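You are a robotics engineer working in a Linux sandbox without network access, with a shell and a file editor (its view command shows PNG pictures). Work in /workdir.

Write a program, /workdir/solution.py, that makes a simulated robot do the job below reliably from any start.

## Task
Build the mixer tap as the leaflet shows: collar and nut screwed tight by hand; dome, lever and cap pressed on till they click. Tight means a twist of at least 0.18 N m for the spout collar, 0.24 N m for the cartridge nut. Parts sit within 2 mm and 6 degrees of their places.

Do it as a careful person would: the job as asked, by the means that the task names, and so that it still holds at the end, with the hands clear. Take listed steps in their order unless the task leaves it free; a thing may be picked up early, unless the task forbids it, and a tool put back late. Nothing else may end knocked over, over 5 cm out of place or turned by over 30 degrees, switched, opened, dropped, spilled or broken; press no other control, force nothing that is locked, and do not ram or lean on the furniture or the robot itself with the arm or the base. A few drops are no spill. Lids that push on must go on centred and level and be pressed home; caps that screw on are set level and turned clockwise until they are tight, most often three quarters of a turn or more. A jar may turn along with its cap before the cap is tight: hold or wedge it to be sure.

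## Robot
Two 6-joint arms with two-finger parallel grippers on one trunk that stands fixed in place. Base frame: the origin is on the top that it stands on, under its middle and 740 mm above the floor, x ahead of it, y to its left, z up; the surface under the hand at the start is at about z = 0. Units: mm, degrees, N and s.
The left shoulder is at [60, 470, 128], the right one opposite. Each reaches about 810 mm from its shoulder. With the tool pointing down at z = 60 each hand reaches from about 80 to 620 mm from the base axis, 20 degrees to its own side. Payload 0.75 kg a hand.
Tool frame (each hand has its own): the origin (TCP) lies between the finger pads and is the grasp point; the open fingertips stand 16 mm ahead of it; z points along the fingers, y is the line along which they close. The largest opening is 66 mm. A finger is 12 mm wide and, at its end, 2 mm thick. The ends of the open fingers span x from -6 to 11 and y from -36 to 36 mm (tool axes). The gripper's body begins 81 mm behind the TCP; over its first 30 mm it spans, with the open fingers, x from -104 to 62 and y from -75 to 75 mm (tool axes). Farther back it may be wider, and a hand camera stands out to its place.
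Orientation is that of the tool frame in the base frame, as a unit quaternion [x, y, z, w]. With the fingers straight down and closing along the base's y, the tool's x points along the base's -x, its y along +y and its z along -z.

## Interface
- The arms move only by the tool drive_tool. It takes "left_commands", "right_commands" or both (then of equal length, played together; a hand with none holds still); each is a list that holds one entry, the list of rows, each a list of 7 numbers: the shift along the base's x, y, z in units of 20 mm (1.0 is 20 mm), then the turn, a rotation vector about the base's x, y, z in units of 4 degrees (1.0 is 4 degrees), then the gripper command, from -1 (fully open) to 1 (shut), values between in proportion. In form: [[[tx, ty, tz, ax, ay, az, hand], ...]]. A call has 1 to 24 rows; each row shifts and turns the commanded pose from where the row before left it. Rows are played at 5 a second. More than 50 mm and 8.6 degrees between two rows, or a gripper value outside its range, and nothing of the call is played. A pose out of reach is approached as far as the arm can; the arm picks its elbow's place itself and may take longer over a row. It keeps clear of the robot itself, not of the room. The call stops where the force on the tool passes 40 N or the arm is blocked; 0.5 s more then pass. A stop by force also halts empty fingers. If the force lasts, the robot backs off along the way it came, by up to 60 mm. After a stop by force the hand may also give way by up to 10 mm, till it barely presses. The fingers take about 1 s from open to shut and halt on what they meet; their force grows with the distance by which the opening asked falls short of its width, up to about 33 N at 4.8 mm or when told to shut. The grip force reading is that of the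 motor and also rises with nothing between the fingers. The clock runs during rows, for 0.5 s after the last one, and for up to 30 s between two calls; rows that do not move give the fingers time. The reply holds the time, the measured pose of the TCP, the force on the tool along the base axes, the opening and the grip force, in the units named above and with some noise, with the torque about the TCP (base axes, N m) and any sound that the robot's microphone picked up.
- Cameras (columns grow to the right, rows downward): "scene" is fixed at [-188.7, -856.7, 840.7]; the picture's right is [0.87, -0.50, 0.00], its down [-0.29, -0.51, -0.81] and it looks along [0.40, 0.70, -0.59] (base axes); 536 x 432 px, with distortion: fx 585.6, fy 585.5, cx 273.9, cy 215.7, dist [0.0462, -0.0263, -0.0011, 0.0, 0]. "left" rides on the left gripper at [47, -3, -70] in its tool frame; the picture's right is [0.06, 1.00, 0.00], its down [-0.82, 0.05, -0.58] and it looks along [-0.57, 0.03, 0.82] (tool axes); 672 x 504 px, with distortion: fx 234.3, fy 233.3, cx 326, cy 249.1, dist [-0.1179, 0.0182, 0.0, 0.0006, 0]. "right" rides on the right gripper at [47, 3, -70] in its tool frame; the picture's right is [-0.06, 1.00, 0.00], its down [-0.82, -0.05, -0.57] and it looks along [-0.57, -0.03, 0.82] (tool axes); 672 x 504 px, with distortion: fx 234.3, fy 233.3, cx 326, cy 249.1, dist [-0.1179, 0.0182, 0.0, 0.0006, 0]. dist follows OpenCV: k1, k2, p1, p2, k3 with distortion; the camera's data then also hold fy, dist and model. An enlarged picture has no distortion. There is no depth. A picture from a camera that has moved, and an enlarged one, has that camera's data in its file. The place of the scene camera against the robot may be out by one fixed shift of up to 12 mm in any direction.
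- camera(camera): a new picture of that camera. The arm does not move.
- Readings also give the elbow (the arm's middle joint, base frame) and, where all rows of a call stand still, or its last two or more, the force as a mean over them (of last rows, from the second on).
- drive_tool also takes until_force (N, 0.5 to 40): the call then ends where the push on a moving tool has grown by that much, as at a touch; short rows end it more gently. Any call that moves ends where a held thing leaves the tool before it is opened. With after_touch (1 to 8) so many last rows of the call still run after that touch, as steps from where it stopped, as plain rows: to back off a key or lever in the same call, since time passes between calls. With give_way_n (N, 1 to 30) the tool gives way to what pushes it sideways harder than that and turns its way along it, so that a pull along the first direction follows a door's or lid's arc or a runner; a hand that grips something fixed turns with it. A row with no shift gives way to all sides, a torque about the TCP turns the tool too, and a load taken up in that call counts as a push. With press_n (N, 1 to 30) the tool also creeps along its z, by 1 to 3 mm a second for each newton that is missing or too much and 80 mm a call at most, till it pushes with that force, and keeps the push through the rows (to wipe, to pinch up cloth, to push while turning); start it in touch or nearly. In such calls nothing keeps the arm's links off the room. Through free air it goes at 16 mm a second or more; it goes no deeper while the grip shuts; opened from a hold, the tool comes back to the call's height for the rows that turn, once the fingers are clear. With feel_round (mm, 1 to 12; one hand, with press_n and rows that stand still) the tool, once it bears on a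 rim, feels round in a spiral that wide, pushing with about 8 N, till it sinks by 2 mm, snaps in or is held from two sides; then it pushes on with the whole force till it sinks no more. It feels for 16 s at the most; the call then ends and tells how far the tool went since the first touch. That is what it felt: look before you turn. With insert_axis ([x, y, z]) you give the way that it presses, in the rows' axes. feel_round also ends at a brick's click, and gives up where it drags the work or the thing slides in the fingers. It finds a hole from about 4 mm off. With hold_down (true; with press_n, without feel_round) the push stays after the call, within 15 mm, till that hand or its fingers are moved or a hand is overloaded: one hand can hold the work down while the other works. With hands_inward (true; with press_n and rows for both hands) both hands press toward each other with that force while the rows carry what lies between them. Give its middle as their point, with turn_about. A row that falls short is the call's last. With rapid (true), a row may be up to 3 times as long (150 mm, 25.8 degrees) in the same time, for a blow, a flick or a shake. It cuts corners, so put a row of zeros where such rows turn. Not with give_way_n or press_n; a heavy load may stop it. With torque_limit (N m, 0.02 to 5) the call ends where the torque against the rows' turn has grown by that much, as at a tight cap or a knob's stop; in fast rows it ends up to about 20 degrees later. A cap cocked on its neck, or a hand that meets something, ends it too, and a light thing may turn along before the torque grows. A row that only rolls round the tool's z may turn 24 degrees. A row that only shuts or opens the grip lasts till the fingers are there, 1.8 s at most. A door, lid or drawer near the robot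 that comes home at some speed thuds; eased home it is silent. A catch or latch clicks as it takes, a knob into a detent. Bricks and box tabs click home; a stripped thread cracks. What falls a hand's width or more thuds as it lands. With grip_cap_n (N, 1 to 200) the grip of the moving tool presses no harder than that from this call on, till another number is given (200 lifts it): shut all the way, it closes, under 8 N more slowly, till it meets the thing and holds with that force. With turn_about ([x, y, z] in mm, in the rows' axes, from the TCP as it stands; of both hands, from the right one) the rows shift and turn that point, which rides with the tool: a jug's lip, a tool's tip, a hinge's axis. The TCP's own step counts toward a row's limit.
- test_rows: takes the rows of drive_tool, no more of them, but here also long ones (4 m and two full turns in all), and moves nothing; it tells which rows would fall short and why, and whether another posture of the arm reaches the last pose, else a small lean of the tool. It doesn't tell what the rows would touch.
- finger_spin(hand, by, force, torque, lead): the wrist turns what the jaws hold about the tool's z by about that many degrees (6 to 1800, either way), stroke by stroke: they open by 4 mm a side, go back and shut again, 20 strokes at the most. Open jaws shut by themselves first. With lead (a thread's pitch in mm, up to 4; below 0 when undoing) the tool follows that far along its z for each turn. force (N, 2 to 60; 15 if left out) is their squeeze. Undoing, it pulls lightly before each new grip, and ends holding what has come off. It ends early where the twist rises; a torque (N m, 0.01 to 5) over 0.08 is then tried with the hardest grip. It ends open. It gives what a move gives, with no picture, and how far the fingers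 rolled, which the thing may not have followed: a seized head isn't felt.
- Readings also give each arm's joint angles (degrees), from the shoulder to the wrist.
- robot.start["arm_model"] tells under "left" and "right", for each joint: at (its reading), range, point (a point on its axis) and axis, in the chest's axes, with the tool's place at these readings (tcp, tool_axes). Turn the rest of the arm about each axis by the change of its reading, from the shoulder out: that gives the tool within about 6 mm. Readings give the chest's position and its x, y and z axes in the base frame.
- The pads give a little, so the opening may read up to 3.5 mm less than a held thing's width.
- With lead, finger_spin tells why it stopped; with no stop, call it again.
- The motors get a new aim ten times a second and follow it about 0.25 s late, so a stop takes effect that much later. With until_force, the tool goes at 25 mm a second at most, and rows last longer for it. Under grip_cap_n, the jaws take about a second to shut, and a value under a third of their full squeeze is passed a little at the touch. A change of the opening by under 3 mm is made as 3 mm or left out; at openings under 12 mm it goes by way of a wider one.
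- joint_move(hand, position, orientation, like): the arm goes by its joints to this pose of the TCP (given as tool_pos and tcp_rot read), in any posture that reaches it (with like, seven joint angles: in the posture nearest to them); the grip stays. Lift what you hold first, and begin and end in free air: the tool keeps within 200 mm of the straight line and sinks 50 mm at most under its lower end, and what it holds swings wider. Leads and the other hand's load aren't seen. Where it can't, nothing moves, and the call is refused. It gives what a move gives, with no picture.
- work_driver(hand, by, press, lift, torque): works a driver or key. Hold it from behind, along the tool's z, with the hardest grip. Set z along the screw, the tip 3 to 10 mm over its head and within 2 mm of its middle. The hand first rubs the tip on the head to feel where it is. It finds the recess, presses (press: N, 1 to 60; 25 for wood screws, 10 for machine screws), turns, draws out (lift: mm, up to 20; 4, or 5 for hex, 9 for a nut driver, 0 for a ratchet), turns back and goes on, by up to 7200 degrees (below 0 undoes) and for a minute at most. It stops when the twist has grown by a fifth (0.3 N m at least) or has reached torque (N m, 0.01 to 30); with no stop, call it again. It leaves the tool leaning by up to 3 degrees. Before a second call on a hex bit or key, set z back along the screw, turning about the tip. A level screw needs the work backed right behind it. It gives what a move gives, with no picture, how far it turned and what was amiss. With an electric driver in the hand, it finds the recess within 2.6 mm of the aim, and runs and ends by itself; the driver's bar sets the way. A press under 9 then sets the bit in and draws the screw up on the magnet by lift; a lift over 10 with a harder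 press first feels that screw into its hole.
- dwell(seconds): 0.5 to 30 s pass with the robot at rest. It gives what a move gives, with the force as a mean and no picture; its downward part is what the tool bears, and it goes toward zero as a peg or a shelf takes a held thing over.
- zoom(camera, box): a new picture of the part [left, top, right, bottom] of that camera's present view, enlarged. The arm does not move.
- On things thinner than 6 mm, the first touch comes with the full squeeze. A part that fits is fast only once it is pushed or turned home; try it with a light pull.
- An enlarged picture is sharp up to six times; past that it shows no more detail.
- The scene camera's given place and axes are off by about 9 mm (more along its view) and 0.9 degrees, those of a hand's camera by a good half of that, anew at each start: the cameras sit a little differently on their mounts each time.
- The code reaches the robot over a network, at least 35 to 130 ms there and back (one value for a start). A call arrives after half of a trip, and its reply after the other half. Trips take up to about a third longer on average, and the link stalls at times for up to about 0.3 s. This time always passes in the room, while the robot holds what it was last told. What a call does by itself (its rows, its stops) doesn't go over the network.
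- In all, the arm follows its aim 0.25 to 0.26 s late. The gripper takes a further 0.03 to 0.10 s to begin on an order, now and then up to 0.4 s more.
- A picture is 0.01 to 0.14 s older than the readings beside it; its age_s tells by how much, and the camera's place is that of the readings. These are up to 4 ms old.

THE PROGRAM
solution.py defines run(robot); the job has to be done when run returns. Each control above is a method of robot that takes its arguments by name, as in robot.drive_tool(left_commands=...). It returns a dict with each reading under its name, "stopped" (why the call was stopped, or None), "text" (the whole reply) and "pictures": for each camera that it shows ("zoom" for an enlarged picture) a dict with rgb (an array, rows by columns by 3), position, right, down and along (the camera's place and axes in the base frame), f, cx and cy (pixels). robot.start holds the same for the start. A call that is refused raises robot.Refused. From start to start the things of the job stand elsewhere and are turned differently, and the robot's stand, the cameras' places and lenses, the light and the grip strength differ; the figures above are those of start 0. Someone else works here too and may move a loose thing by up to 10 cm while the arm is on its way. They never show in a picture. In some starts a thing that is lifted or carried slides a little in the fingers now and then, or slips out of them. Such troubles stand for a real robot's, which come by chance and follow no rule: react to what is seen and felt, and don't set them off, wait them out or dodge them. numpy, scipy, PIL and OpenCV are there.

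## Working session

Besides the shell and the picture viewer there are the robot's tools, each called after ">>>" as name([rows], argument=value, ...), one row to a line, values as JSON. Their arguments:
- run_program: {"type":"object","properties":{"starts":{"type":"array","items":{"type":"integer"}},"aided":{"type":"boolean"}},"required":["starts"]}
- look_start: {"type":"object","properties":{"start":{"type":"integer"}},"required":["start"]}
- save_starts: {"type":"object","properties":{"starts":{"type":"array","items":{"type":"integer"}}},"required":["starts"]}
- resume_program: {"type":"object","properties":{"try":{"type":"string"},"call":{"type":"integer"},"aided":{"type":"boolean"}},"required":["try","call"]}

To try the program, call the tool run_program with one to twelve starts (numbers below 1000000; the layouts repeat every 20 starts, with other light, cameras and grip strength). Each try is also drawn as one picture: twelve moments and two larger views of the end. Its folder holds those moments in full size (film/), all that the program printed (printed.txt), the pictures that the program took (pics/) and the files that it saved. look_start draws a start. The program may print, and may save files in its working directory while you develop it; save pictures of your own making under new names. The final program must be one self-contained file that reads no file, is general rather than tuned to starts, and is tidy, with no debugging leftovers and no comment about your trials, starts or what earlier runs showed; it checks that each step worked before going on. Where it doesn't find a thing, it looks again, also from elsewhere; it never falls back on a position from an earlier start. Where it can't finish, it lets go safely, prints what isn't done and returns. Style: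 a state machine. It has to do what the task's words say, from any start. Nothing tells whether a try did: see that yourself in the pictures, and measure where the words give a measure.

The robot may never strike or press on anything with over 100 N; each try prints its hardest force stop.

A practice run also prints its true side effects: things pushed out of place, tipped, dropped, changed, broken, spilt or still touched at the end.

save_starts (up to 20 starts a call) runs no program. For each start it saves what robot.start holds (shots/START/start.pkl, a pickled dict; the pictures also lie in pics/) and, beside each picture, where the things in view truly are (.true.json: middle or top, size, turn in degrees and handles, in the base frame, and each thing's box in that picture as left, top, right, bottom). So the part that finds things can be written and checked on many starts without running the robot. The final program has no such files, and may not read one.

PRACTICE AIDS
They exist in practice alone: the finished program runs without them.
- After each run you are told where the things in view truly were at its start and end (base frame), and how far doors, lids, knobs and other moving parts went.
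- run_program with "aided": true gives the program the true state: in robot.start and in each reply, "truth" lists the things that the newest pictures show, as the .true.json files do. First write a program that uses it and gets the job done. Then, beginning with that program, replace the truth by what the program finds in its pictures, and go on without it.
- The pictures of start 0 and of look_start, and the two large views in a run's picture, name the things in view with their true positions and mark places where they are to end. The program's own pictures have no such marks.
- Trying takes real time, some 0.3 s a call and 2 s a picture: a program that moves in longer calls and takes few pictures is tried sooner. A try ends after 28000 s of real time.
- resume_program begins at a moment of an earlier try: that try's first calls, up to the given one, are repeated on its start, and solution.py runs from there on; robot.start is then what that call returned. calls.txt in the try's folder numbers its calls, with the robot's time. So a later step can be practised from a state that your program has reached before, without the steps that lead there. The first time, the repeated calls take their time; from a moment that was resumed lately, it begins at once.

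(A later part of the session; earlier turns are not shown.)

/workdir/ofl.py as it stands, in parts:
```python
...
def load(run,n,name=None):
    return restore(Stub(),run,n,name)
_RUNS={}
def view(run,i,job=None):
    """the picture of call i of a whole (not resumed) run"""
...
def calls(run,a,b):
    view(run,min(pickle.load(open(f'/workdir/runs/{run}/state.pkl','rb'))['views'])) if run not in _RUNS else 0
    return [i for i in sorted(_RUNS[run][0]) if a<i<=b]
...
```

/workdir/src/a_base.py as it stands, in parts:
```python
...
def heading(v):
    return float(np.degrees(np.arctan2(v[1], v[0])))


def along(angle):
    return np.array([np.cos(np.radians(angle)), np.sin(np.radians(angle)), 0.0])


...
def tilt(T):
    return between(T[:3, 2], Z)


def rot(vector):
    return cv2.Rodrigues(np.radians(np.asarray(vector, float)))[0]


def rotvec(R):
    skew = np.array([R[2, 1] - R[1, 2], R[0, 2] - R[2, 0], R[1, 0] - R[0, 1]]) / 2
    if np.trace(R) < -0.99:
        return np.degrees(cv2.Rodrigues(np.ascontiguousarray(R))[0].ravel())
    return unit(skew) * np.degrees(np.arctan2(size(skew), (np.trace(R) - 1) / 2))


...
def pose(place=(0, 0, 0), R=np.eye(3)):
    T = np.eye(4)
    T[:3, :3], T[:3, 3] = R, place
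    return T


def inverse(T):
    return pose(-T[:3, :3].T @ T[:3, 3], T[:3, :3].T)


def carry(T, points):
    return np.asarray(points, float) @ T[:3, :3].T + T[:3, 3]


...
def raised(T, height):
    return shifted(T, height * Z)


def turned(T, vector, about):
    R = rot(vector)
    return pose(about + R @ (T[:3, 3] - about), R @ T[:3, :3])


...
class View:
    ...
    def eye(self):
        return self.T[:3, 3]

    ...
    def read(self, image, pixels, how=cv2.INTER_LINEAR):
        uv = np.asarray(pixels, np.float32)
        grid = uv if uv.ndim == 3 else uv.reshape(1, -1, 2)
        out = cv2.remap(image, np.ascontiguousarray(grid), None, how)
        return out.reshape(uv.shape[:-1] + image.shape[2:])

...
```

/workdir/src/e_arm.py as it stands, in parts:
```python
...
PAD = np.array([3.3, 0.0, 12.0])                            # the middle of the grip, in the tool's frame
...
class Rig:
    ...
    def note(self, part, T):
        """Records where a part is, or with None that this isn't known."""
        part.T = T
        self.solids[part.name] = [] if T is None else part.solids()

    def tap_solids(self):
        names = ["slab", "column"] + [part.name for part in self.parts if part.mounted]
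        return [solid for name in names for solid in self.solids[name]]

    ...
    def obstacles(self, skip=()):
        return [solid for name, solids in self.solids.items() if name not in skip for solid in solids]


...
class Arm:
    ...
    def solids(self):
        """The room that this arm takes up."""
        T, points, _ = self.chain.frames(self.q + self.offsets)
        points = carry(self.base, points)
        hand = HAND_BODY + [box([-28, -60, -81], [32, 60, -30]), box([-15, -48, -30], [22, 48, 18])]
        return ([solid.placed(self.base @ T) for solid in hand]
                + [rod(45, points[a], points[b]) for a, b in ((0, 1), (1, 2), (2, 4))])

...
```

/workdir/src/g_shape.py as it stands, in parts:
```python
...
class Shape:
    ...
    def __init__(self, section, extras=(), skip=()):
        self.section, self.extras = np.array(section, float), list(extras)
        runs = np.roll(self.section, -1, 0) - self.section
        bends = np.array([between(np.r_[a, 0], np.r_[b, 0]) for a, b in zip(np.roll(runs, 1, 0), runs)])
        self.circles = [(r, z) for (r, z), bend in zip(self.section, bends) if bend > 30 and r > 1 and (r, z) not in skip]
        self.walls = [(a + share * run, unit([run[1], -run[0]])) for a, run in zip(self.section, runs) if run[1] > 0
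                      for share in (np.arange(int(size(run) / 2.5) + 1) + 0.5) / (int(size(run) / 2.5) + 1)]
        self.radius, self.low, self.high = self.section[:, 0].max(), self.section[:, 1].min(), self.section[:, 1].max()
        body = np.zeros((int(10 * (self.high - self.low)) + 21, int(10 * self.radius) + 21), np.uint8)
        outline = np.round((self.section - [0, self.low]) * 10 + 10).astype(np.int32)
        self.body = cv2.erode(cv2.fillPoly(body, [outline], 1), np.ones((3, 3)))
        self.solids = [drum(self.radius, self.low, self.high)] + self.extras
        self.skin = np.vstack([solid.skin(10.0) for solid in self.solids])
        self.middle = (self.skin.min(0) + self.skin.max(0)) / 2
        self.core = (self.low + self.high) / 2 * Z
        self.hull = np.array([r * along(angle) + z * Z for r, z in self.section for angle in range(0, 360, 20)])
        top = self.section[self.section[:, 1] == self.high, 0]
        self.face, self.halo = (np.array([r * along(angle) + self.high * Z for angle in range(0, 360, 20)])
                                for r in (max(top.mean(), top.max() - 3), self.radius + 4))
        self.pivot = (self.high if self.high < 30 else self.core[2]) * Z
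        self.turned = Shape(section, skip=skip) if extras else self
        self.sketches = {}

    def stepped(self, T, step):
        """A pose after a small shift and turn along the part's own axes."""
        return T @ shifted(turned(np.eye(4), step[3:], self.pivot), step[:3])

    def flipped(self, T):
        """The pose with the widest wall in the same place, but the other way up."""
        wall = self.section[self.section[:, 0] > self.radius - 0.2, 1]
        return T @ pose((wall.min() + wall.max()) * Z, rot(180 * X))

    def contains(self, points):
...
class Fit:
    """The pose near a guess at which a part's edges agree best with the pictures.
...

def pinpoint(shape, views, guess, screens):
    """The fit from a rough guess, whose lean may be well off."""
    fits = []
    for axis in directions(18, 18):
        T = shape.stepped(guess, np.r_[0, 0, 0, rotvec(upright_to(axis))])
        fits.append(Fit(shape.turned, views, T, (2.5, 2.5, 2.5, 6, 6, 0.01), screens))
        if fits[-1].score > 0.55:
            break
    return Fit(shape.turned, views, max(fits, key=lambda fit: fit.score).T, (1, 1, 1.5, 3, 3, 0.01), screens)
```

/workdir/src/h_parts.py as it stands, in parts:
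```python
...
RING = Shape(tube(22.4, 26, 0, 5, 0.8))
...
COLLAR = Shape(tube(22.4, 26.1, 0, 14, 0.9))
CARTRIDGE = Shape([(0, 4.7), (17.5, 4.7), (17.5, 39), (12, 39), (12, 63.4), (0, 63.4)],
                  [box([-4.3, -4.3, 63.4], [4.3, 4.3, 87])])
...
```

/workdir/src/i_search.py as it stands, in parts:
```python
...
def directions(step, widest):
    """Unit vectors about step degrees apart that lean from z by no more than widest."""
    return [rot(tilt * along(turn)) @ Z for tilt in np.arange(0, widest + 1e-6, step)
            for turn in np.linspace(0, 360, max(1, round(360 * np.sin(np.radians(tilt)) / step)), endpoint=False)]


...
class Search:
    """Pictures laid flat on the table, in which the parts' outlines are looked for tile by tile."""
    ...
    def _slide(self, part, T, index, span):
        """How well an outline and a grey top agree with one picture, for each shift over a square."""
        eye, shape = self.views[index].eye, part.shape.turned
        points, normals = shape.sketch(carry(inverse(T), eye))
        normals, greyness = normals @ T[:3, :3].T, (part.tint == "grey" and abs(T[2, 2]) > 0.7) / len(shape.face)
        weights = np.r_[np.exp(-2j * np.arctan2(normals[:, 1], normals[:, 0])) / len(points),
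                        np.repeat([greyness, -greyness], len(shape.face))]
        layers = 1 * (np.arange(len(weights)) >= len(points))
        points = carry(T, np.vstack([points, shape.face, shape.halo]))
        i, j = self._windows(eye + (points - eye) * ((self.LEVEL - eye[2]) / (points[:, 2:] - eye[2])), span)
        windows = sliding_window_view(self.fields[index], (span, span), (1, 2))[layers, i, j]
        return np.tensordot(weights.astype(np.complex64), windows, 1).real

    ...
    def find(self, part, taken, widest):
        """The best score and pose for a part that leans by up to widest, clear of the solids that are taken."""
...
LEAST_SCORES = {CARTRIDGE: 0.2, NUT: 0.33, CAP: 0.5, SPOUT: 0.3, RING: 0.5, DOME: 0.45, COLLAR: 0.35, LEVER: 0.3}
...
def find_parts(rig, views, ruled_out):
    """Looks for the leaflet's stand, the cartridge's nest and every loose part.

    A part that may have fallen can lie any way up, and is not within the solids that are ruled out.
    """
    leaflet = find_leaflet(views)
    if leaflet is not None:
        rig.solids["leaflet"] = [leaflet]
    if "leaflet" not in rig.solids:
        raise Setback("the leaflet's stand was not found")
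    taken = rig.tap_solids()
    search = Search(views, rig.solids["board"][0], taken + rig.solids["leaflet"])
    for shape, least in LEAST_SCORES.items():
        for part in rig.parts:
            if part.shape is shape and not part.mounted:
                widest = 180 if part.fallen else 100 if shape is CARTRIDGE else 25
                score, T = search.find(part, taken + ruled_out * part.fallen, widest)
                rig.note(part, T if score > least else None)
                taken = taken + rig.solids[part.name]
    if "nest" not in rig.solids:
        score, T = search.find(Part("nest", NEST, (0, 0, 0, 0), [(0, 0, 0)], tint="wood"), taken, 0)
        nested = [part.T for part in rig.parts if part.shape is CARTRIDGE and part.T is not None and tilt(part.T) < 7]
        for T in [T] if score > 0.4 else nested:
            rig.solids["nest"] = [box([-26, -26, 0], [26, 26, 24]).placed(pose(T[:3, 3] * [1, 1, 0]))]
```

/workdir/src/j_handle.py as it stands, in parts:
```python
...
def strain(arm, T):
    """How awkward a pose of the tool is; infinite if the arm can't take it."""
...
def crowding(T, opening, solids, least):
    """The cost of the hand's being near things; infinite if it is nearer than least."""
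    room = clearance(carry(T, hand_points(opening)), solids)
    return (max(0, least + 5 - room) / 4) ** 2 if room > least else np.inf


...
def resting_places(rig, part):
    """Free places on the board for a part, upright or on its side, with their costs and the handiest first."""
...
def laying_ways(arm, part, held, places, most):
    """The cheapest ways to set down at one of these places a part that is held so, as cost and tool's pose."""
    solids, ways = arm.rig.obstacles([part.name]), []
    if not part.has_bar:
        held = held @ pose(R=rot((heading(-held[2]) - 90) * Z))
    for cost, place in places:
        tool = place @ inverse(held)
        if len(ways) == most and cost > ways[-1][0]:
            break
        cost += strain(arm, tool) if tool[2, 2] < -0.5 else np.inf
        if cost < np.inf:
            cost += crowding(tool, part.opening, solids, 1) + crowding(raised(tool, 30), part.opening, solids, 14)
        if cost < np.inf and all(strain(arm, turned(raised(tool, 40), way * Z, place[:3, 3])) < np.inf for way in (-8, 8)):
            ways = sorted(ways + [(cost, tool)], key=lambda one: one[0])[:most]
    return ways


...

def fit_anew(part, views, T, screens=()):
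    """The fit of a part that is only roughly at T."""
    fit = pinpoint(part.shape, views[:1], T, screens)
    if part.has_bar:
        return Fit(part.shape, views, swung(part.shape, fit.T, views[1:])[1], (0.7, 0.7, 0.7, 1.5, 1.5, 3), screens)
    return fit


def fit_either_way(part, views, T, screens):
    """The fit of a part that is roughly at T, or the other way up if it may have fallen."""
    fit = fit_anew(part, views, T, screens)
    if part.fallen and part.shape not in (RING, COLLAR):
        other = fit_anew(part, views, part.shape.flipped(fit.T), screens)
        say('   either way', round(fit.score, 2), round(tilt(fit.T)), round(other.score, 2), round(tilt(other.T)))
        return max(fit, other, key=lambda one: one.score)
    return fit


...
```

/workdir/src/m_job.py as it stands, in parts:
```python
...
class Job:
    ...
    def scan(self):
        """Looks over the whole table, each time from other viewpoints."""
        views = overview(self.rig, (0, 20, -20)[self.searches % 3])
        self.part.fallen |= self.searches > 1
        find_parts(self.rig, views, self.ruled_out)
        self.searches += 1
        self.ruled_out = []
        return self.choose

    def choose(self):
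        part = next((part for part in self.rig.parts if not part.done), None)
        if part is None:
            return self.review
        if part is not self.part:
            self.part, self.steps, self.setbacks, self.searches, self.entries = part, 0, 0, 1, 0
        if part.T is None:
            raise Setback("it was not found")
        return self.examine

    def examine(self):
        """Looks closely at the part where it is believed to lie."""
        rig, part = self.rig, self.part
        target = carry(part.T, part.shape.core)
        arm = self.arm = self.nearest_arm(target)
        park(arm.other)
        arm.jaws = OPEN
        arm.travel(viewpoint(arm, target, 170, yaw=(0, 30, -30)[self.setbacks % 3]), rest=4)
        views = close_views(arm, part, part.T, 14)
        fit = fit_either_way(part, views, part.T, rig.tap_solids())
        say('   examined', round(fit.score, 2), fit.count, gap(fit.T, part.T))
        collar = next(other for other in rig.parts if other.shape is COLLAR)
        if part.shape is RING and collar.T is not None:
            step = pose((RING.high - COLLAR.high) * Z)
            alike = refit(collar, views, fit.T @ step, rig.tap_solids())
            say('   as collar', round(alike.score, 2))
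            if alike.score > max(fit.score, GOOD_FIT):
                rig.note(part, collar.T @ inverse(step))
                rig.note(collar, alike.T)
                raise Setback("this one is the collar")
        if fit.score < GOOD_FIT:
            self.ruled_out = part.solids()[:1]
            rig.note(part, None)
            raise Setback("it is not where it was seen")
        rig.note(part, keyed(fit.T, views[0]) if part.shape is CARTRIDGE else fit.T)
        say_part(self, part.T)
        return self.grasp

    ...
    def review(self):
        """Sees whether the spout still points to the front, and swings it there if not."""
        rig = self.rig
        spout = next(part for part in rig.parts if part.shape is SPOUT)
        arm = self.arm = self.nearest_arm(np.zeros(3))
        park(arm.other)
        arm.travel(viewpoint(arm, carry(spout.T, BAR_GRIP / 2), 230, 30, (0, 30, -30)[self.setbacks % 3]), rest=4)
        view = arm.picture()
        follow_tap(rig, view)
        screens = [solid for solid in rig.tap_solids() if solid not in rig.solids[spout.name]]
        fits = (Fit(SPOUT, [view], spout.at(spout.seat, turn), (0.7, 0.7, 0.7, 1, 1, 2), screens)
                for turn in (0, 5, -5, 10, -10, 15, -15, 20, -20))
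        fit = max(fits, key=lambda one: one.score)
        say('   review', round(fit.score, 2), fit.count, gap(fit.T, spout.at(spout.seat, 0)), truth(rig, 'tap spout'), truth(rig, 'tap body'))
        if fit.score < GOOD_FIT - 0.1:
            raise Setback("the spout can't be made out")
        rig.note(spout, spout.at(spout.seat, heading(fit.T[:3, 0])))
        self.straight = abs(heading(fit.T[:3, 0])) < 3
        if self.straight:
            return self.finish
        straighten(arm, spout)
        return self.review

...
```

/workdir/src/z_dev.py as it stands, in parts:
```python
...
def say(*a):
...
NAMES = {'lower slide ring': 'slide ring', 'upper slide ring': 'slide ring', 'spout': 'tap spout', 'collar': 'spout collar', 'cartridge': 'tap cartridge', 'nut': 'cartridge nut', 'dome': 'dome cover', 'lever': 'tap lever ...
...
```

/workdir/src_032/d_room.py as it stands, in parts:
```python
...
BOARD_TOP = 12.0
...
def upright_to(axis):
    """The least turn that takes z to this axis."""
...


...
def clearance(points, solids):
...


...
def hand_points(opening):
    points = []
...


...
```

View /workdir/v/a.png

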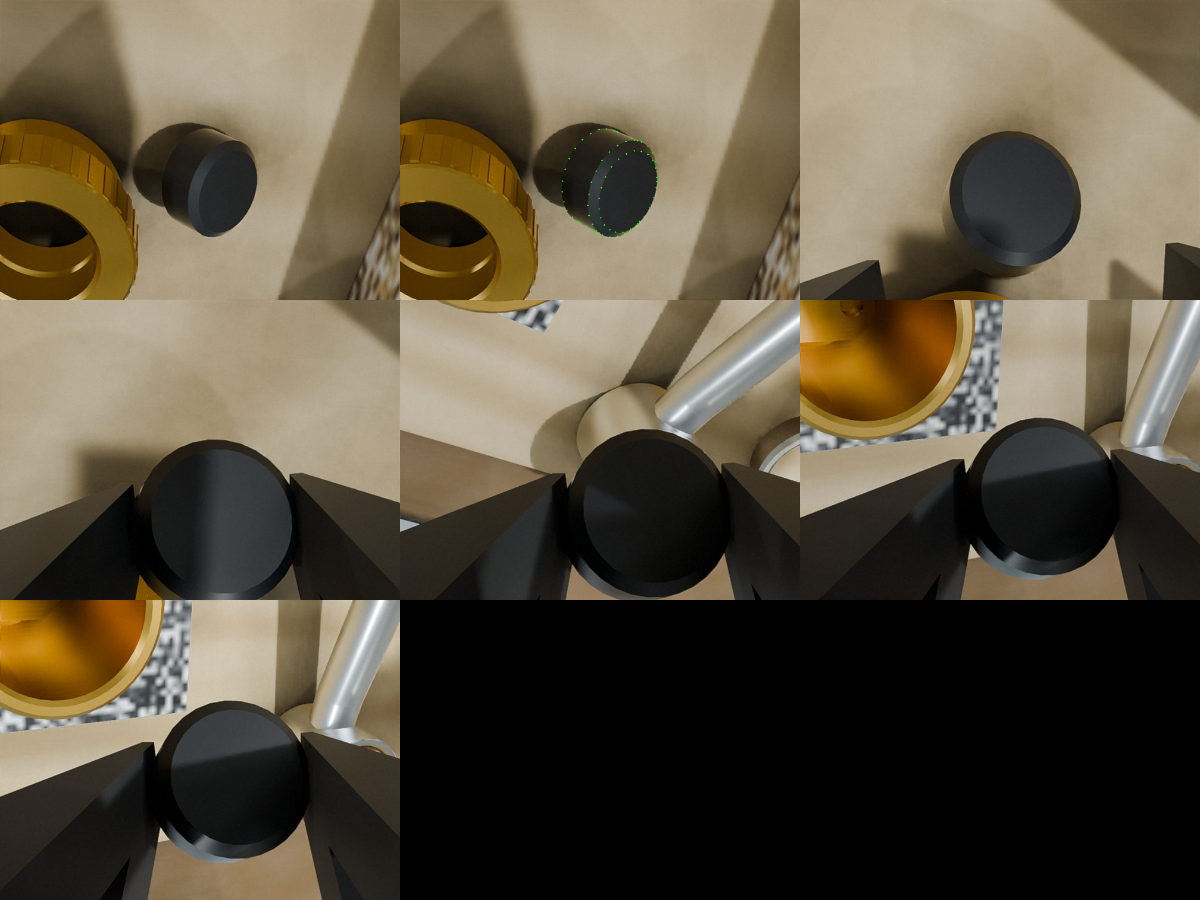

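```bash
cd /workdir && cat > t47.py <<'EOF'
exec(open('ofl.py').read())
run='034_start200'
job,st=load(run,135,'lay_down'); rig=job.rig; part=job.part; arm=job.arm
print(arm.held, PAD)
P=resting_places(rig,part); print(len(P),[round(c,1) for c,_ in P[:5]])
held=arm.held@pose(R=rot((heading(-arm.held[2])-90)*Z)); solids=rig.obstacles([part.name])
cnt=collections.Counter()
for c,place in P:
    tool=place@inverse(held)
    k='steep' if tool[2,2]>=-0.5 else 'strain' if strain(arm,tool)==np.inf else 'crowd1 %.0f'%clearance(carry(tool,hand_points(part.opening)),solids) if crowding(tool,part.opening,solids,1)==np.inf else 'crowd2' if crowding(raised(tool,30),part.opening,solids,14)==np.inf else 'ok'
    cnt[round(tilt(place)),k]+=1
print(cnt)
EOF
export OMP_NUM_THREADS=1 OPENBLAS_NUM_THREADS=1; time python t47.py | sed 's/np.float64//g'; grep -v "^   #" runs/034_start200/log.txt | cut -c1-200 | sed -n '90,200p' | grep -v runners
```

```text
[[-0.44  0.86  0.24  2.97]
 [ 0.88  0.37  0.31 -0.62]
 [ 0.17  0.35 -0.92 18.45]
 [ 0.    0.    0.    1.  ]] [ 3.3  0.  12. ]
1362 [(1.8), (2.0), (2.1), (2.2), (2.2)]
Counter({(90, 'steep'): 678, (0, 'strain'): 368, (0, 'crowd1 -1'): 283, (0, 'crowd1 -16'): 6, (0, 'crowd1 -14'): 4, (0, 'crowd1 -2'): 4, (0, 'crowd1 -5'): 3, (0, 'crowd1 -4'): 3, (0, 'crowd1 -19'): 2, (0, 'crowd1 -6'): 2, (0, 'crowd1 -12'): 2, (0, 'crowd1 -9'): 2, (0, 'crowd1 -3'): 2, (0, 'crowd1 -18'): 1, (0, 'crowd1 -13'): 1, (0, 'crowd1 -10'): 1})
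STATE recover cap right call 136 t 404.9 real 1080
   refit cap 0.49 52 [ 0.3  -0.47 -0.8  -0.2  -0.98 -0.29]
   part [  2.73   0.31 227.43] tilt 24.3 yaw 71.3 truth d [ 0.1 -1.   2.3] tilt 40 yaw -150.0 open 18.6
STATE bring cap right call 137 t 404.9 real 1132
   setting inf 78
STATE give_up cap right call 137 t 404.9 real 1132
giveup failed there is no place to lay it down
RESULT cap FAILED 22
STATE choose dome right call 138 t 457.9 real 1178
STATE examine dome right call 138 t 457.9 real 1178
   examined 0.61 118 [-0.31  0.17 -0.71 -0.99  1.64  0.  ]
   part [ 118.29 -193.25   11.29] tilt 1.9 yaw 0.1 truth d [-0.6  0.1  0.7] tilt 0 yaw -11.0 open 65.9
STATE grasp dome right call 140 t 462.6 real 1189
   plan right yaw 61 lean 23 pad [0.  0.  9.5]
   refit dome 0.59 113 [-0.08 -0.13  0.99 -0.4  -0.67  0.03]
        miss [ 0.56  1.42 -8.77] side 0.97
        miss [ 0.47  1.13 -2.13] side 0.74
        miss [0.93 1.12 2.18] side 0.47
        miss [ -1.67   0.68 -13.23] side 1.51
        miss [ 0.46  0.44 -6.12] side 0.17
        miss [-0.08  0.1  -2.47] side 0.13
        miss [ 0.34  0.13 -0.29] side -0.07
   at part [ 0.37  0.17 -0.28 -0.17  0.18 -0.3 ] [ 0.  -0.1  1.2]
SETBACK dome grasp the fingers did not close on it
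STATE recover dome right call 154 t 486.8 real 1232
STATE examine dome right call 156 t 491.4 real 1236
   examined 0.21 110 [ -3.16  -7.63   2.22 -21.17   9.19  -1.37]
SETBACK dome examine it is not where it was seen
STATE recover dome right call 158 t 494.1 real 1242
STATE scan dome right call 160 t 499.0 real 1248
STATE choose dome right call 181 t 545.3 real 1345
STATE examine dome right call 181 t 545.3 real 1345
   examined 0.64 108 [-0.6   0.07 -0.9   0.04  1.9   0.  ]
   part [ 126.9  -160.43   11.1 ] tilt 1.9 yaw 0.0 truth d [-0.2  0.4  0.9] tilt 0 yaw -7.0 open 65.6
STATE grasp dome right call 184 t 582.4 real 1403
   plan right yaw 74 lean 25 pad [-0.06  0.   11.2 ]
   refit dome 0.58 114 [ 0.13 -0.33  1.17 -1.64 -1.29  0.05]
        miss [ -1.1    0.87 -10.29] side 1.38
        miss [-0.74  0.91 -3.98] side 1.19
        miss [-0.45 -0.03 -0.5 ] side 0.22
   at part [-0.41 -0.04 -0.5   0.04  0.19 -0.16] [0.4 0.4 1.3]
   refit dome 0.53 108 [-0.94  0.39  0.23  0.77 -0.34 -0.01]
   part [ 125.76 -160.32   29.23] tilt 1.2 yaw -0.3 truth d [-0.8  0.1 -0.2] tilt 0 yaw -8.0 open 50.2
STATE bring dome right call 194 t 603.3 real 1454
   setting 0.1 -19
SETBACK dome bring dropped in row 9
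STATE recover dome right call 196 t 610.6 real 1473
STATE scan dome right call 198 t 614.3 real 1480
STATE choose dome right call 220 t 659.7 real 1652
STATE examine dome right call 220 t 659.7 real 1652
   either way 0.64 2 0.32 165
   examined 0.64 110 [ 0.84  0.17 -1.07 -1.02  2.07 -0.02]
   part [ 138.84 -187.33   10.93] tilt 2.3 yaw -0.0 truth d [-0.2  0.2  1.1] tilt 0 yaw -5.0 open 65.9
STATE grasp dome right call 223 t 699.1 real 1723
   plan right yaw 56 lean 23 pad [-0.   0.   9.5]
   refit dome 0.58 113 [-0.12 -0.23  1.41 -0.34 -0.99  0.01]
        miss [ 0.75  1.93 -9.69] side 1.33
        miss [ 1.41  1.09 -2.26] side 0.24
        miss [0.69 0.5  1.83] side 0.07
   at part [ 0.63  0.49  1.82  0.09 -0.26 -0.28] [-3.4 -1.6  1.2]
   refit dome 0.52 108 [ 0.11  0.23 -0.04  0.68 -0.65  0.  ]
   part [ 137.02 -188.71   28.82] tilt 1.2 yaw -0.3 truth d [-0.1  0.5  0.2] tilt 0 yaw -5.0 open 50.5
STATE bring dome right call 233 t 721.4 real 1779
   setting 0.2 -1
   tap moved [ 0.04 -0.03] -0.06 tilt [0.05 0.03] dz -0.04
   refit dome 0.5 110 [ 0.38  1.02 -0.42  1.52  0.29  0.02]
   part [  0.61  -0.05 214.92] tilt 1.6 yaw -1.1 truth d [0.4 0.3 0.1] tilt 3 yaw -3.0 open 50.2
STATE insert dome right call 237 t 730.4 real 1812
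STATE give_up dome right call 237 t 730.4 real 1812
   place [-120.  120.   12.] [ 0. -0.  1.] [0.84 0.55 0.  ]
   refit dome 0.55 110 [-0.06  0.3  -3.84 -2.68  0.9   0.  ]
   part [-121.75  120.6    33.03] tilt 2.4 yaw 33.7 truth d [-0.4  0.  -0. ] tilt 2 yaw 33.0 open 50.0
        sink [-118.57  119.87   22.89] 2.0 [ 1.9  4.7 -0.7]
        sink [-118.34  119.89   21.6 ] 3.7 [2.3 4.6 1. ]
RESULT dome ok 19
STATE choose lever right call 245 t 770.3 real 1943
STATE examine lever right call 245 t 770.3 real 1943
   examined 0.58 398 [ 0.31  0.69  0.78  0.3  -3.    0.79]
   part [ 120.08 -260.47   12.78] tilt 3.0 yaw 0.7 truth d [-0.5  1.1  0.9] tilt 2 yaw 0.0 open 65.9
STATE grasp lever right call 249 t 781.3 real 1962
   plan right yaw 36 lean 28 pad [ 0. -0. 14.]
   refit lever 0.62 375 [ 0.76  0.02 -0.44  0.1  -0.04 -0.03]
        miss [  0.8    0.01 -10.22] side -0.27
        miss [ 0.13 -0.78 -2.43] side -0.75
        miss [-0.08 -0.95 -1.5 ] side -0.83
        miss [-0.42 -0.75 -0.33] side -0.51
   at part [-0.4  -0.77 -0.32  0.23  0.15 -0.53] [-0.7  0.2  3.3]
   refit lever 0.59 263 [ 0.91  0.13 -0.19  0.35 -0.11  1.44]
   part [ 120.57 -260.88   44.12] tilt 2.9 yaw 1.8 truth d [-2.1  0.4  1.5] tilt 2 yaw 2.0 open 37.0
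STATE bring lever right call 262 t 802.9 real 2005
   setting 0.4 0
SETBACK lever bring dropped in row 10
STATE recover lever right call 264 t 810.2 real 2018
real	0m23.433s
user	0m23.115s
sys	0m0.171s
```

```bash
cd /workdir && cat src/e_arm.py
```

```text
# ---------------------------------------------------------------- one arm

ROW_UNITS = np.array([20.0, 20.0, 20.0, 4.0, 4.0, 4.0])
STIFFNESS = np.array([1.07, 4.5, 5.4, 1.0, 1.8, 0.2])       # N m a degree
DROOP = np.array([0.0, 0.217, 0.25, 1.0, 1.54, 0.0])        # degrees for each N m of the arm's own weight
FRICTION = np.array([0.18, 0.62, 0.30, 0.08, 0.20, 0.17])   # degrees that a moving joint trails by
SAG = np.array([0.0, -0.1, 0.17, 0.0, 0.0, 0.0])            # degrees beyond what the arm's weight explains
PAD = np.array([3.3, 0.0, 12.0])                            # the middle of the grip, in the tool's frame
DETOURS = [(14, (0, 0)), (6, (0, 0)), (6, (5, 0)), (6, (-5, 0)), (6, (0, 5)), (6, (0, -5)), (1.5, (0, 0))]
WORK_PLACE = np.array([370.0, -30.0, 0.0])                  # in the base frame: where to look first


class Rig:
    """The robot with its newest readings, and the things round it."""

    def __init__(self, robot):
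        self.robot, self.start, self.reading = robot, robot.start, robot.start
        self.parts = leaflet_parts()
        self.slab = Slab()
        self.snaps = 0
        self.solids = {"table": [box([-900, -900, -100], [900, 900, 0])]}
        self.arms = [Arm(self, "left"), Arm(self, "right")]

    def call(self, name, **arguments):
        try:
            reply = getattr(self.robot, name)(**arguments)
        except self.robot.Refused as refusal:
            raise Setback(f"{name} was refused: {refusal}")
        if "left_tool_pos" in reply:
            self.reading = reply
        self.snaps += "snap" in reply["text"]
        return reply

    def note(self, part, T):
        """Records where a part is, or with None that this isn't known."""
        part.T = T
        self.solids[part.name] = [] if T is None else part.solids()

    def tap_solids(self):
        names = ["slab", "column"] + [part.name for part in self.parts if part.mounted]
        return [solid for name in names for solid in self.solids[name]]

    def tap_moved(self, change):
        """Keeps the frame on the tap: change takes the old coordinates to the new ones."""
        fixed = {"slab", "column"} | {part.name for part in self.parts if part.mounted}
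        for arm in self.arms:
            arm.base = change @ arm.base
        for name in set(self.solids) - fixed:
            self.solids[name] = [solid.placed(change) for solid in self.solids[name]]
        for part in self.parts:
            if part.T is not None and not part.mounted:
                part.T = change @ part.T

    def obstacles(self, skip=()):
        return [solid for name, solids in self.solids.items() if name not in skip for solid in solids]


def eased(count):
    """Shares of a way, one a row, that start and end gently."""
    return (1 - np.cos(np.linspace(0, np.pi, max(2, int(np.ceil(1.4 * count)) + 1) + 1)[1:])) / 2


class Arm:
    """Moves a hand to true poses: it knows the errors of its readings, and how its joints give."""

    def __init__(self, rig, hand):
        self.rig, self.hand, self.chain = rig, hand, Chain(rig.start, hand)
        self.given_mount = inverse(self.chain.tool(self.q)) @ camera_pose(rig.start["pictures"][hand])
        self.mount, self.offsets, self.base = self.given_mount, np.zeros(6), pose(-WORK_PLACE)
        self.sightings, self.white = [], 0.0
        self.aim, self.sure_of_aim = None, False
        self.way = np.zeros(6)
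        self.jaws = OPEN
        self.cargo = np.zeros((0, 3))
        self.held = None

    # what the arm knows of itself

    def reads(self, name):
        return np.array(self.rig.reading[f"{self.hand}_{name}"], float)

    @property
    def other(self):
        return next(arm for arm in self.rig.arms if arm is not self)

    @property
    def q(self):
        q = self.reads("joint angles")[JOINTS]
        T, slopes = self.chain.slopes(q)
        return q + solve(slopes[:3], self.reads("tool_pos") - T[:3, 3], 3.0)

    @property
    def tool(self):
        return self.tool_at(self.q)

    @property
    def shoulder(self):
        return carry(self.base, self.chain.points[1])

    def tool_at(self, q):
        return self.base @ self.chain.tool(q + self.offsets)

    def slopes(self, q, point=np.zeros(3)):
        slopes = self.chain.slopes(q + self.offsets, point)[1]
        return np.vstack([self.base[:3, :3] @ slopes[:3], self.base[:3, :3] @ slopes[3:]])

    def posture(self, T, near=None):
        """The joint angles for a true pose; None unless the arm reaches it with ease."""
        T = inverse(self.base) @ T
        if not 220 < self.chain.stretch(T) < REACH - 2:
            return None
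        if near is None:
            near = np.array([-heading(T[:3, 3] - 200 * T[:3, 2] - self.chain.points[1]), 15, 80, 0, 60, 0])
        q = self.chain.joints(T, near + self.offsets)
        if q is None:
            return None
        q = wrap(q + [0, 0, 0, 180, -2 * q[4], 180] if q[4] < 0 else q) - self.offsets
        inside = (q > self.chain.limits[:, 0] + 6).all() and (q < self.chain.limits[:, 1] - 6).all()
        at_ease = q[4] > 18 and abs(q[3]) < 115 and self.chain.stretch(self.chain.tool(q)) < REACH + 5
        return q if inside and at_ease else None

    def calibrate(self):
        """Fits the joints' offsets, the arm's stand and the camera's mount to the slab's sightings."""
        def parts(x):
            return x[:6], moved(pose(-WORK_PLACE), x[6:12]), moved(self.given_mount, x[12:])

        def misses(x):
            offsets, base, mount = parts(x)
            errors = [base @ self.chain.tool(q + offsets) @ mount @ inverse(seen) for q, seen in self.sightings]
            return np.ravel([np.r_[carry(E, SLAB_TOP * Z) - SLAB_TOP * Z, 4 * rotvec(E[:3, :3])] for E in errors]) / 0.2

        spread = np.array([2, 2, 2, 3, 3, 3, 200, 200, 5, 0.5, 0.5, 30, 8, 8, 8, 0.5, 0.5, 0.5])
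        x = descend(misses, 1 / spread, (np.inf, np.inf, 10, 4, 4))
        self.offsets, self.base, self.mount = parts(x)
        return np.median(np.abs(misses(x))) * 0.2

    def solids(self):
        """The room that this arm takes up."""
        T, points, _ = self.chain.frames(self.q + self.offsets)
        points = carry(self.base, points)
        hand = HAND_BODY + [box([-28, -60, -81], [32, 60, -30]), box([-15, -48, -30], [22, 48, 18])]
        return ([solid.placed(self.base @ T) for solid in hand]
                + [rod(45, points[a], points[b]) for a, b in ((0, 1), (1, 2), (2, 4))])

    def outline(self, q, opening=None):
        """Points on the hand, on what it carries and on the forearm."""
        T, points, _ = self.chain.frames(q + self.offsets)
        forearm = points[2] + np.outer(np.linspace(0, 1, 6), points[4] - points[2])
        hand = np.vstack([hand_points(self.jaws if opening is None else opening), self.cargo])
        return carry(self.base, np.vstack([carry(T, hand)] + [forearm + 30 * d for d in (X, -X, Y, -Y, -Z)]))

    # moving

    def take_command(self):
        """Sets the commanded pose to a known one, in free air."""
        place, turn = self.reads("tool_pos") + 12 * Z, self.reads("tcp_rot")
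        self.rig.call("joint_move", hand=self.hand, position=place.tolist(), orientation=turn.tolist(),
                      like=self.reads("joint angles").tolist())
        self.aim, self.sure_of_aim = pose(place, quaternion_matrix(turn)), True

    def give(self, q, point, force):
        """How far each joint yields when a point of the tool exerts a force."""
        return np.degrees(self.slopes(q, point)[:3]).T @ force / 1000 / STIFFNESS

    def command(self, q):
        """The joint angles to ask for, so that the joints come to rest at q."""
        return q - self.chain.weight(q) * DROOP + SAG + FRICTION * self.way

    def play(self, steps):
        """Plays changes of the commanded pose, one a row. After a stop that pose is only roughly known."""
        grip = 1 - 2 * self.jaws / OPEN
        rows = [[*(step / ROW_UNITS).tolist(), grip] for step in steps]
        for step in steps:
            self.aim = moved(self.aim, step)
        for first in range(0, len(rows), 24):
            reply = self.rig.call("drive_tool", **{self.hand + "_commands": [rows[first:first + 24]]})
            if reply["stopped"]:
                self.way = np.zeros(6)
                self.aim, self.sure_of_aim = self.chain.tool(self.command(self.q)), False
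                raise Stopped(f"the {self.hand} arm stopped: {reply['stopped']}")

    def send(self, commands, rest=0, wait=0):
        """Plays commanded joint angles, one a row, with still rows before and after."""
        steps, aim = [np.zeros(6)] * wait, self.aim
        for command in commands:
            step = gap(self.chain.tool(command), aim)
            pieces = int(max(size(step[:3]) / 48, size(step[3:]) / 8.4)) + 1
            steps, aim = steps + [step / pieces] * pieces, moved(aim, step)
        self.play(steps + [np.zeros(6)] * rest)

    def nudge(self, shift, rows=2, rest=1):
        """Shifts the commanded pose without turning it, which the arm follows most closely."""
        step = np.r_[self.base[:3, :3].T @ shift, 0, 0, 0] / rows
        self.play([step] * rows + [np.zeros(6)] * rest)

    def follow(self, postures, rest=2, pushes=None, point=PAD, wait=0):
        """Goes through these joint angles, one a row, making up for sag and friction.

        pushes holds, for each row, the force with which a point of the tool is to press down.
        """
        before, commands = self.q, []
        for q, push in zip(postures, np.zeros(len(postures)) if pushes is None else pushes):
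            give = self.give(q, point, -push * Z)
            self.way = np.where(np.abs(give) > 0.02, np.sign(give), self.way)
            self.way, before = np.where(np.abs(q - before) > 0.004, np.sign(q - before), self.way), q
            commands.append(self.command(q) + give)
        self.send(commands, rest, wait)

    def postures(self, poses):
        """The joint angles for each of a run of poses that begins where the tool is."""
        found = [self.q]
        for T in poses:
            found.append(self.posture(T, found[-1]))
            if found[-1] is None:
                raise Setback(f"the {self.hand} arm can't reach along its way")
        return found[1:]

    def glide(self, goal, step=8.0, rest=2):
        """Goes straight to a pose, by about step mm a row."""
        start = self.tool
        way = gap(goal, start)
        shares = eased(max(size(way[:3]), 4 * size(way[3:])) / step)
        self.follow(self.postures(moved(start, share * way) for share in shares), rest)

    def _lifted(self, q, height):
        """A posture this much higher, drawn in toward the shoulder as far as needed."""
        T = raised(self.tool_at(q), height)
        inward = unit((self.shoulder - T[:3, 3]) * [1, 1, 0])
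        postures = (self.posture(shifted(T, back * inward), q) for back in range(0, int(height) + 1, 15))
        return next((found for found in postures if found is not None), None)

    def _leg(self, a, b, step):
        """The joint angles between two postures: along a straight way if the arm can keep to one."""
        way = gap(self.tool_at(b), self.tool_at(a))
        shares = eased(max(size(way[:3]), 5 * size(way[3:]), 4 * np.abs(b - a).max()) / step)
        plain = [a + share * (b - a) for share in shares]
        straight = [self.posture(moved(self.tool_at(a), share * way), q) for share, q in zip(shares, plain)]
        return straight if all(p is not None and np.abs(p - q).max() < 25 for p, q in zip(straight, plain)) else plain

    def route(self, goal, margin=14.0, swings=(0, 0)):
        """The legs of a way to a posture that keeps clear of everything; None if there is none.

        The way rises from its start and sinks to its end, swung aside there by swings about the shoulder.
        """
        solids, ends = self.rig.obstacles() + self.other.solids(), (self.q, goal)
        tight = np.array([[solid.distance(points).min() - 2.5 for solid in solids] for points in map(self.outline, ends)])
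        places = np.array([self.tool_at(q)[:3, 3] for q in ends])

        def is_clear(a, b):
            for q in self._leg(a, b, 16):
                away = np.linalg.norm((self.tool_at(q)[:3, 3] - places)[:, :2], axis=1, keepdims=True)
                points, needs = self.outline(q), np.minimum((tight + away / 6).min(0), margin)
                if any(solid.distance(points).min() < need for solid, need in zip(solids, needs)):
                    return False
            return True

        for level in (-np.inf, places[:, 2].max(), 130, 180, 230, 280, 330):
            corners = [self._lifted(q + swing * np.eye(6)[0], level - z) if level > z + 5 else q
                       for q, z, swing in zip(ends, places[:, 2], swings)]
            if all(corner is not None for corner in corners):
                corners = [ends[0], *corners, goal]
                legs = [(a, b) for a, b in zip(corners, corners[1:]) if a is not b]
                if all(is_clear(a, b) for a, b in legs):
                    return legs
        return None

    def travel(self, goal, step=34.0, rest=2):
        if not self.sure_of_aim:
            self.take_command()
        legs = None if goal is None else next(filter(None, (self.route(goal, *how) for how in DETOURS)), None)
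        if legs is None:
            raise Setback(f"the {self.hand} arm finds no free way")
        self.follow([q for a, b in legs for q in self._leg(a, b, step)], rest)

    def come_down(self, goal, point, within, drop=12.0, tries=5):
        """Brings a point of the tool down onto its place in shrinking steps, so that no joint turns back.

        It may miss by within along the arm, and by twice that to the side, where the arm gives easily.
        """
        place = carry(goal, point)
        q = self.posture(goal, self.q)
        if q is None:
            raise Setback(f"the {self.hand} arm can't reach its place")
        slopes = self.slopes(q, point)
        side = unit(slopes[:3, 0])
        side *= np.sign(np.linalg.solve(slopes, np.r_[-Z, 0, 0, 0])[0] + 1e-9)
        self.glide(shifted(goal, (drop + 5) * Z - 4 * side), 6, rest=0)
        self.glide(shifted(goal, (drop - 2) * Z - 2.5 * side), 6, rest=1)
        for attempt in range(tries):
            miss = place - carry(self.tool, point)
            if attempt:
                self.nudge(miss + (drop + 12) * Z - 8 * side, rest=0)
                self.nudge(-14 * Z + 5.5 * side, rows=3)
                miss = place - carry(self.tool, point)
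            for _ in range(7):
                if miss[2] > -0.8:
                    break
                share = 0.6 if miss[2] < -4 else 0.9
                self.nudge(miss - (1 - share) * (miss[2] * Z + max(0, miss @ side) * side))
                miss = place - carry(self.tool, point)
                say('        miss', miss, 'side', round(miss @ side, 2))
            if size((miss - miss @ side * side / 2)[:2]) < within and abs(miss[2]) < 2:
                return True
        return False

    def wiggle(self, point):
        """Rolls the wrist to and fro while a point of the tool bears on something; tells whether it slid down."""
        height = carry(self.tool, point)[2]
        for angle in (3.5, 7):
            self.play([np.r_[0, 0, 0, share * angle * self.aim[:3, 2]] for share in (0.5, 0.5, -1, -0.5, -0.5, 1, 0)])
            say('        wiggle', carry(self.tool, point), self.reads('contact_force'))
            if carry(self.tool, point)[2] < height - 1:
                return True
        return False

    def sink(self, point, goal, force=3.0, within=np.inf):
        """Lowers a point of the tool to a place, keeping it right above it, or till it bears with about that force.

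        Where it sticks more than within above the place, it is eased on with a twist.
        """
        load, lead = self.reads("contact_force")[2], 0.0
        while lead < 30:
            miss = goal - carry(self.tool, point)
            if miss[2] > -0.8:
                break
            step, aside = np.clip(-miss[2] / 2, 3.0, 8.0), miss * [1, 1, 0]
            self.nudge(0.7 * aside * (size(aside) > 1) - step * Z)
            left, push = carry(self.tool, point)[2] - goal[2], self.reads("contact_force")[2] - load
            gain = -miss[2] - left
            lead = max(0, lead + step - gain)
            say('        sink', carry(self.tool, point), round(lead, 1), self.reads('contact_force'))
            if lead > 4 and push > (force if gain < 0.7 else 2 * force + 1) and (left < within or not self.wiggle(point)):
                break

    def hold(self, part, T):
        """Records where a part is in the hand."""
        self.held = inverse(self.tool) @ T
        self.cargo = carry(self.held, part.shape.skin)

    def let_go(self, opening):
        self.held, self.cargo = None, np.zeros((0, 3))
        self.set_jaws(opening)

    def set_jaws(self, opening, rest=2):
        self.jaws = opening
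        self.send([], rest)

    # seeing

    def _view(self, picture):
        q = self.chain.joints(camera_pose(picture) @ inverse(self.given_mount), self.q)
        view = View(picture, self.tool_at(q) @ self.mount)
        view.q, view.arm, view.screens = q, self, self.other.solids()
        view.free = clear_of_fingers(view, self.tool_at(q), float(self.reads("opening")), 1.0)
        return view

    def picture(self):
        return self._view(self.rig.call("camera", camera=self.hand)["pictures"][self.hand])

    def close_up(self, points):
        """An enlarged picture of these points."""
        lens = View(self.rig.start["pictures"][self.hand], self.tool @ self.mount)
        pixels, full = lens.pixels(points), np.array(lens.grey.shape[::-1])
        extent = full * np.clip(((pixels.max(0) - pixels.min(0)) / full).max(), 1 / 6, 1)
        corner = np.clip((pixels.max(0) + pixels.min(0) - extent) / 2, 0, full - extent)
        frame = np.r_[corner, corner + extent].astype(int).tolist()
        return self._view(self.rig.call("zoom", camera=self.hand, box=frame)["pictures"]["zoom"])

    def facing(self, target, distance, yaw, lean, roll=0.0, aside=12.0):
        """The tool's pose that has a target in clear view, just past the fingertips."""
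        R = hand_axes(yaw, lean) @ rot(roll * Z)
        return pose(target - R @ (self.mount[:3, 3] + distance * rot(-aside * Y) @ Z), R)
```

```bash
cd /workdir && python - <<'EOF'
import re
def sub(f,a,b):
    s=open(f).read(); assert s.count(a)==1,(f,a,s.count(a)); open(f,'w').write(s.replace(a,b))
sub('src/g_shape.py','''def pinpoint(shape, views, guess, screens):
    """The fit from a rough guess, whose lean may be well off."""
    fits = []
    for axis in directions(18, 18):
        T = shape.stepped(guess, np.r_[0, 0, 0, rotvec(upright_to(axis))])
        fits.append(Fit(shape.turned, views, T, (2.5, 2.5, 2.5, 6, 6, 0.01), screens))
        if fits[-1].score > 0.55:
            break
''','''def pinpoint(shape, views, guess, screens, widest):
    """The fit from a rough guess, whose lean may be off by up to widest."""
    fits = []
    for axis in directions(20, widest):
        T = guess @ turned(np.eye(4), rotvec(upright_to(axis)), shape.core)
        fits.append(Fit(shape.turned, views, T, (2.5, 2.5, 2.5, 7, 7, 0.01), screens))
        if fits[-1].score > 0.55 and widest < 45:
            break
''')
sub('src/j_handle.py','''def fit_anew(part, views, T, screens=()):
    """The fit of a part that is only roughly at T."""
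    fit = pinpoint(part.shape, views[:1], T, screens)
''','''def fit_anew(part, views, T, screens, widest=20):
    """The fit of a part that is only roughly at T."""
    fit = pinpoint(part.shape, views[:1], T, screens, widest)
''')
sub('src/j_handle.py','''    """The fit of a part that is roughly at T, or the other way up if it may have fallen."""
    fit = fit_anew(part, views, T, screens)
    if part.fallen and part.shape not in (RING, COLLAR):
        other = fit_anew(part, views, part.shape.flipped(fit.T), screens)
        say('   either way', round(fit.score, 2), round(tilt(fit.T)), round(other.score, 2), round(tilt(other.T)))
        return max(fit, other, key=lambda one: one.score)
    return fit
''','''    """The fit of a part that is roughly at T, and any way up if it may have fallen."""
    if not part.fallen or part.shape in (RING, COLLAR):
        return fit_anew(part, views, T, screens)
    fit = fit_anew(part, views, T, screens, 80)
    other = fit_anew(part, views, part.shape.flipped(fit.T), screens, 80)
    say('   either way', round(fit.score, 2), round(tilt(fit.T)), round(other.score, 2), round(tilt(other.T)))
    return max(fit, other, key=lambda one: one.score)
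''')
sub('src/j_handle.py','''        cost += strain(arm, tool) if tool[2, 2] < -0.5 else np.inf
        if cost < np.inf:
            cost += crowding(tool, part.opening, solids, 1) + crowding(raised(tool, 30), part.opening, solids, 14)
''','''        cost += strain(arm, tool) if tool[2, 2] < -0.5 else np.inf
        if cost < np.inf:
            fall = np.clip(BOARD_TOP + 2 - carry(tool, hand_points(part.opening))[:, 2].min(), 0, 10)
            tool, cost = raised(tool, fall), cost + fall / 2
            cost += crowding(tool, part.opening, solids, 1) + crowding(raised(tool, 30), part.opening, solids, 14)
''')
sub('src/i_search.py','''        normals, greyness = normals @ T[:3, :3].T, (part.tint == "grey" and abs(T[2, 2]) > 0.7) / len(shape.face)
        weights = np.r_[np.exp(-2j * np.arctan2(normals[:, 1], normals[:, 0])) / len(points),
                        np.repeat([greyness, -greyness], len(shape.face))]
        layers = 1 * (np.arange(len(weights)) >= len(points))
        points = carry(T, np.vstack([points, shape.face, shape.halo]))
''','''        normals, greyness = normals @ T[:3, :3].T, (part.tint == "grey") / len(shape.top[0])
        weights = np.r_[np.exp(-2j * np.arctan2(normals[:, 1], normals[:, 0])) / len(points),
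                        np.repeat([greyness, -greyness], len(shape.top[0]))]
        layers = 1 * (np.arange(len(weights)) >= len(points))
        spots = np.vstack(shape.top if abs(T[2, 2]) > 0.7 else shape.flank @ rot(heading(carry(inverse(T), eye)) * Z).T)
        points = carry(T, np.vstack([points, spots]))
''')
sub('src/i_search.py','"""How well an outline and a grey top agree with one picture','"""How well an outline and a grey body agree with one picture')
sub('src/g_shape.py','''        top = self.section[self.section[:, 1] == self.high, 0]
        self.face, self.halo = (np.array([r * along(angle) + self.high * Z for angle in range(0, 360, 20)])
                                for r in (max(top.mean(), top.max() - 3), self.radius + 4))
''','''        rim = self.section[self.section[:, 1] == self.high, 0]
        wall = self.section[self.section[:, 0] > self.radius - 0.2, 1]
        self.waist = (wall.min() + wall.max()) / 2 * Z
        # spots on the body and spots beside it, as seen from above and as seen along its x
        self.top = np.array([[r * along(angle) + self.high * Z for angle in range(0, 360, 20)]
                             for r in (max(rim.mean(), rim.max() - 3), self.radius + 4)])
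        self.flank = np.array([[(0, side * r, z) for side in (-1, 1) for z in np.linspace(wall.min() + 2, wall.max() - 2, 9)]
                               for r in (0.6 * self.radius, self.radius + 5)])
''')
sub('src/g_shape.py','''        wall = self.section[self.section[:, 0] > self.radius - 0.2, 1]
        return T @ pose((wall.min() + wall.max()) * Z, rot(180 * X))
''','''        return T @ pose(2 * self.waist, rot(180 * X))
''')
sub('src/i_search.py','''    for shape, least in LEAST_SCORES.items():
        for part in rig.parts:
            if part.shape is shape and not part.mounted:
                widest = 180 if part.fallen else 100 if shape is CARTRIDGE else 25
                score, T = search.find(part, taken + ruled_out * part.fallen, widest)
                rig.note(part, T if score > least else None)
                taken = taken + rig.solids[part.name]
''','''    loose = [part for shape in LEAST_SCORES for part in rig.parts if part.shape is shape and not part.mounted]
    for part in sorted(loose, key=lambda part: part.fallen):
        if part.fallen:
            score, T = search.find(part, taken + ruled_out, 90 if part.shape in (RING, COLLAR) else 180)
        else:
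            score, T = search.find(part, taken, 100 if part.shape is CARTRIDGE else 25)
        rig.note(part, T if score > LEAST_SCORES[part.shape] * (0.75 if part.fallen else 1) else None)
        taken = taken + rig.solids[part.name]
''')
sub('src/m_job.py','''        self.searches += 1
        self.ruled_out = []
''','''        self.searches += 1
        if self.searches % 4 == 0:
            self.ruled_out = []
''')
sub('src/m_job.py','''            self.part, self.steps, self.setbacks, self.searches, self.entries = part, 0, 0, 1, 0
''','''            self.part, self.steps, self.setbacks, self.searches, self.entries = part, 0, 0, 1, 0
            self.ruled_out = []
''')
sub('src/m_job.py','self.ruled_out = part.solids()[:1]','self.ruled_out += part.solids()[:1]')
EOF
grep -n "face\b\|halo\|fit_anew\|pinpoint" src/*.py | grep -v "^src/i_search.py:5[0-9]\|^src/i_search.py:6[0-9]"
cat > t48.py <<'EOF'
"""t48.py RUN:CALL:PART ... : offline search for a fallen part in the scan that begins at that call"""
exec(open('ofl.py').read())
for a in sys.argv[1:]:
    run,n,name=a.split(':'); n=int(n)
    job,st=load(run,n,'scan'); rig=job.rig; part=next(p for p in rig.parts if p.name.endswith(name) and not p.mounted); part.fallen=True
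    ids=calls(run,n,n+30); log=_RUNS[run][1]; views=[]
    for i in ids:
        v=view(run,i,job)
        if 'zoom' in v.file or len(views)==10: break
        v.screens=[]; views.append(v)
    ts=[t for _,_,r in log[n:n+24] for t in r.get('truth') or [] if t['name']==NAMES[part.name]]; b=[t for _,_,r in log[n:n+24] for t in r.get('truth') or [] if t['name']=='tap body'][0]
    print(a,len(views),'truth',{(tuple((np.array(t['centre'])-[*b['centre'][:2],0]).tolist()),t['tilt']) for t in ts})
    S=Search(views,rig.solids['board'][0],rig.tap_solids()+rig.solids['leaflet'])
    taken=rig.tap_solids()+[s for p in rig.parts if p is not part and not p.mounted for s in rig.solids.get(p.name,[])]
    sc,T=S.find(part,taken,90 if part.shape in (RING,COLLAR) else 180)
    print('   found',round(sc,2),carry(T,part.shape.middle),round(tilt(T)),flush=True)
EOF
export OMP_NUM_THREADS=1 OPENBLAS_NUM_THREADS=1
grep "STATE scan" runs/032_start104/log.txt runs/034_start20[01]/log.txt | cut -c1-90
```

```text
src/d_room.py:41:        """Points spread over the surface."""
src/g_shape.py:181:def pinpoint(shape, views, guess, screens, widest):
src/j_handle.py:195:def fit_anew(part, views, T, screens, widest=20):
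src/j_handle.py:197:    fit = pinpoint(part.shape, views[:1], T, screens, widest)
src/j_handle.py:206:        return fit_anew(part, views, T, screens)
src/j_handle.py:207:    fit = fit_anew(part, views, T, screens, 80)
src/j_handle.py:208:    other = fit_anew(part, views, part.shape.flipped(fit.T), screens, 80)
src/j_handle.py:234:        fit = max(fit, fit_anew(part, views, T, screens), key=lambda one: one.score)
runs/032_start104/log.txt:STATE scan lower slide ring left call 32 t 84.1 real 304
runs/032_start104/log.txt:STATE scan upper slide ring left call 154 t 372.3 real 1527
runs/032_start104/log.txt:STATE scan cap right call 605 t 1269.4 real 4284
runs/032_start104/log.txt:STATE scan cap right call 629 t 1337.9 real 4417
runs/034_start200/log.txt:STATE scan cap right call 70 t 208.3 real 425
runs/034_start200/log.txt:STATE scan cap right call 94 t 285.8 real 644
runs/034_start200/log.txt:STATE scan dome right call 160 t 499.0 real 1248
runs/034_start200/log.txt:STATE scan dome right call 198 t 614.3 real 1480
runs/034_start200/log.txt:STATE scan lever right call 266 t 813.8 real 2022
runs/034_start201/log.txt:STATE scan spout left call 72 t 207.8 real 456
runs/034_start201/log.txt:STATE scan spout left call 100 t 301.1 real 720
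runs/034_start201/log.txt:STATE scan spout left call 123 t 377.3 real 929
runs/034_start201/log.txt:STATE scan spout left call 146 t 454.9 real 1148
runs/034_start201/log.txt:STATE scan spout left call 173 t 547.1 real 1407
runs/034_start201/log.txt:STATE scan lever right call 213 t 658.3 real 1731
runs/034_start201/log.txt:STATE scan cap right call 284 t 848.6 real 2177
```

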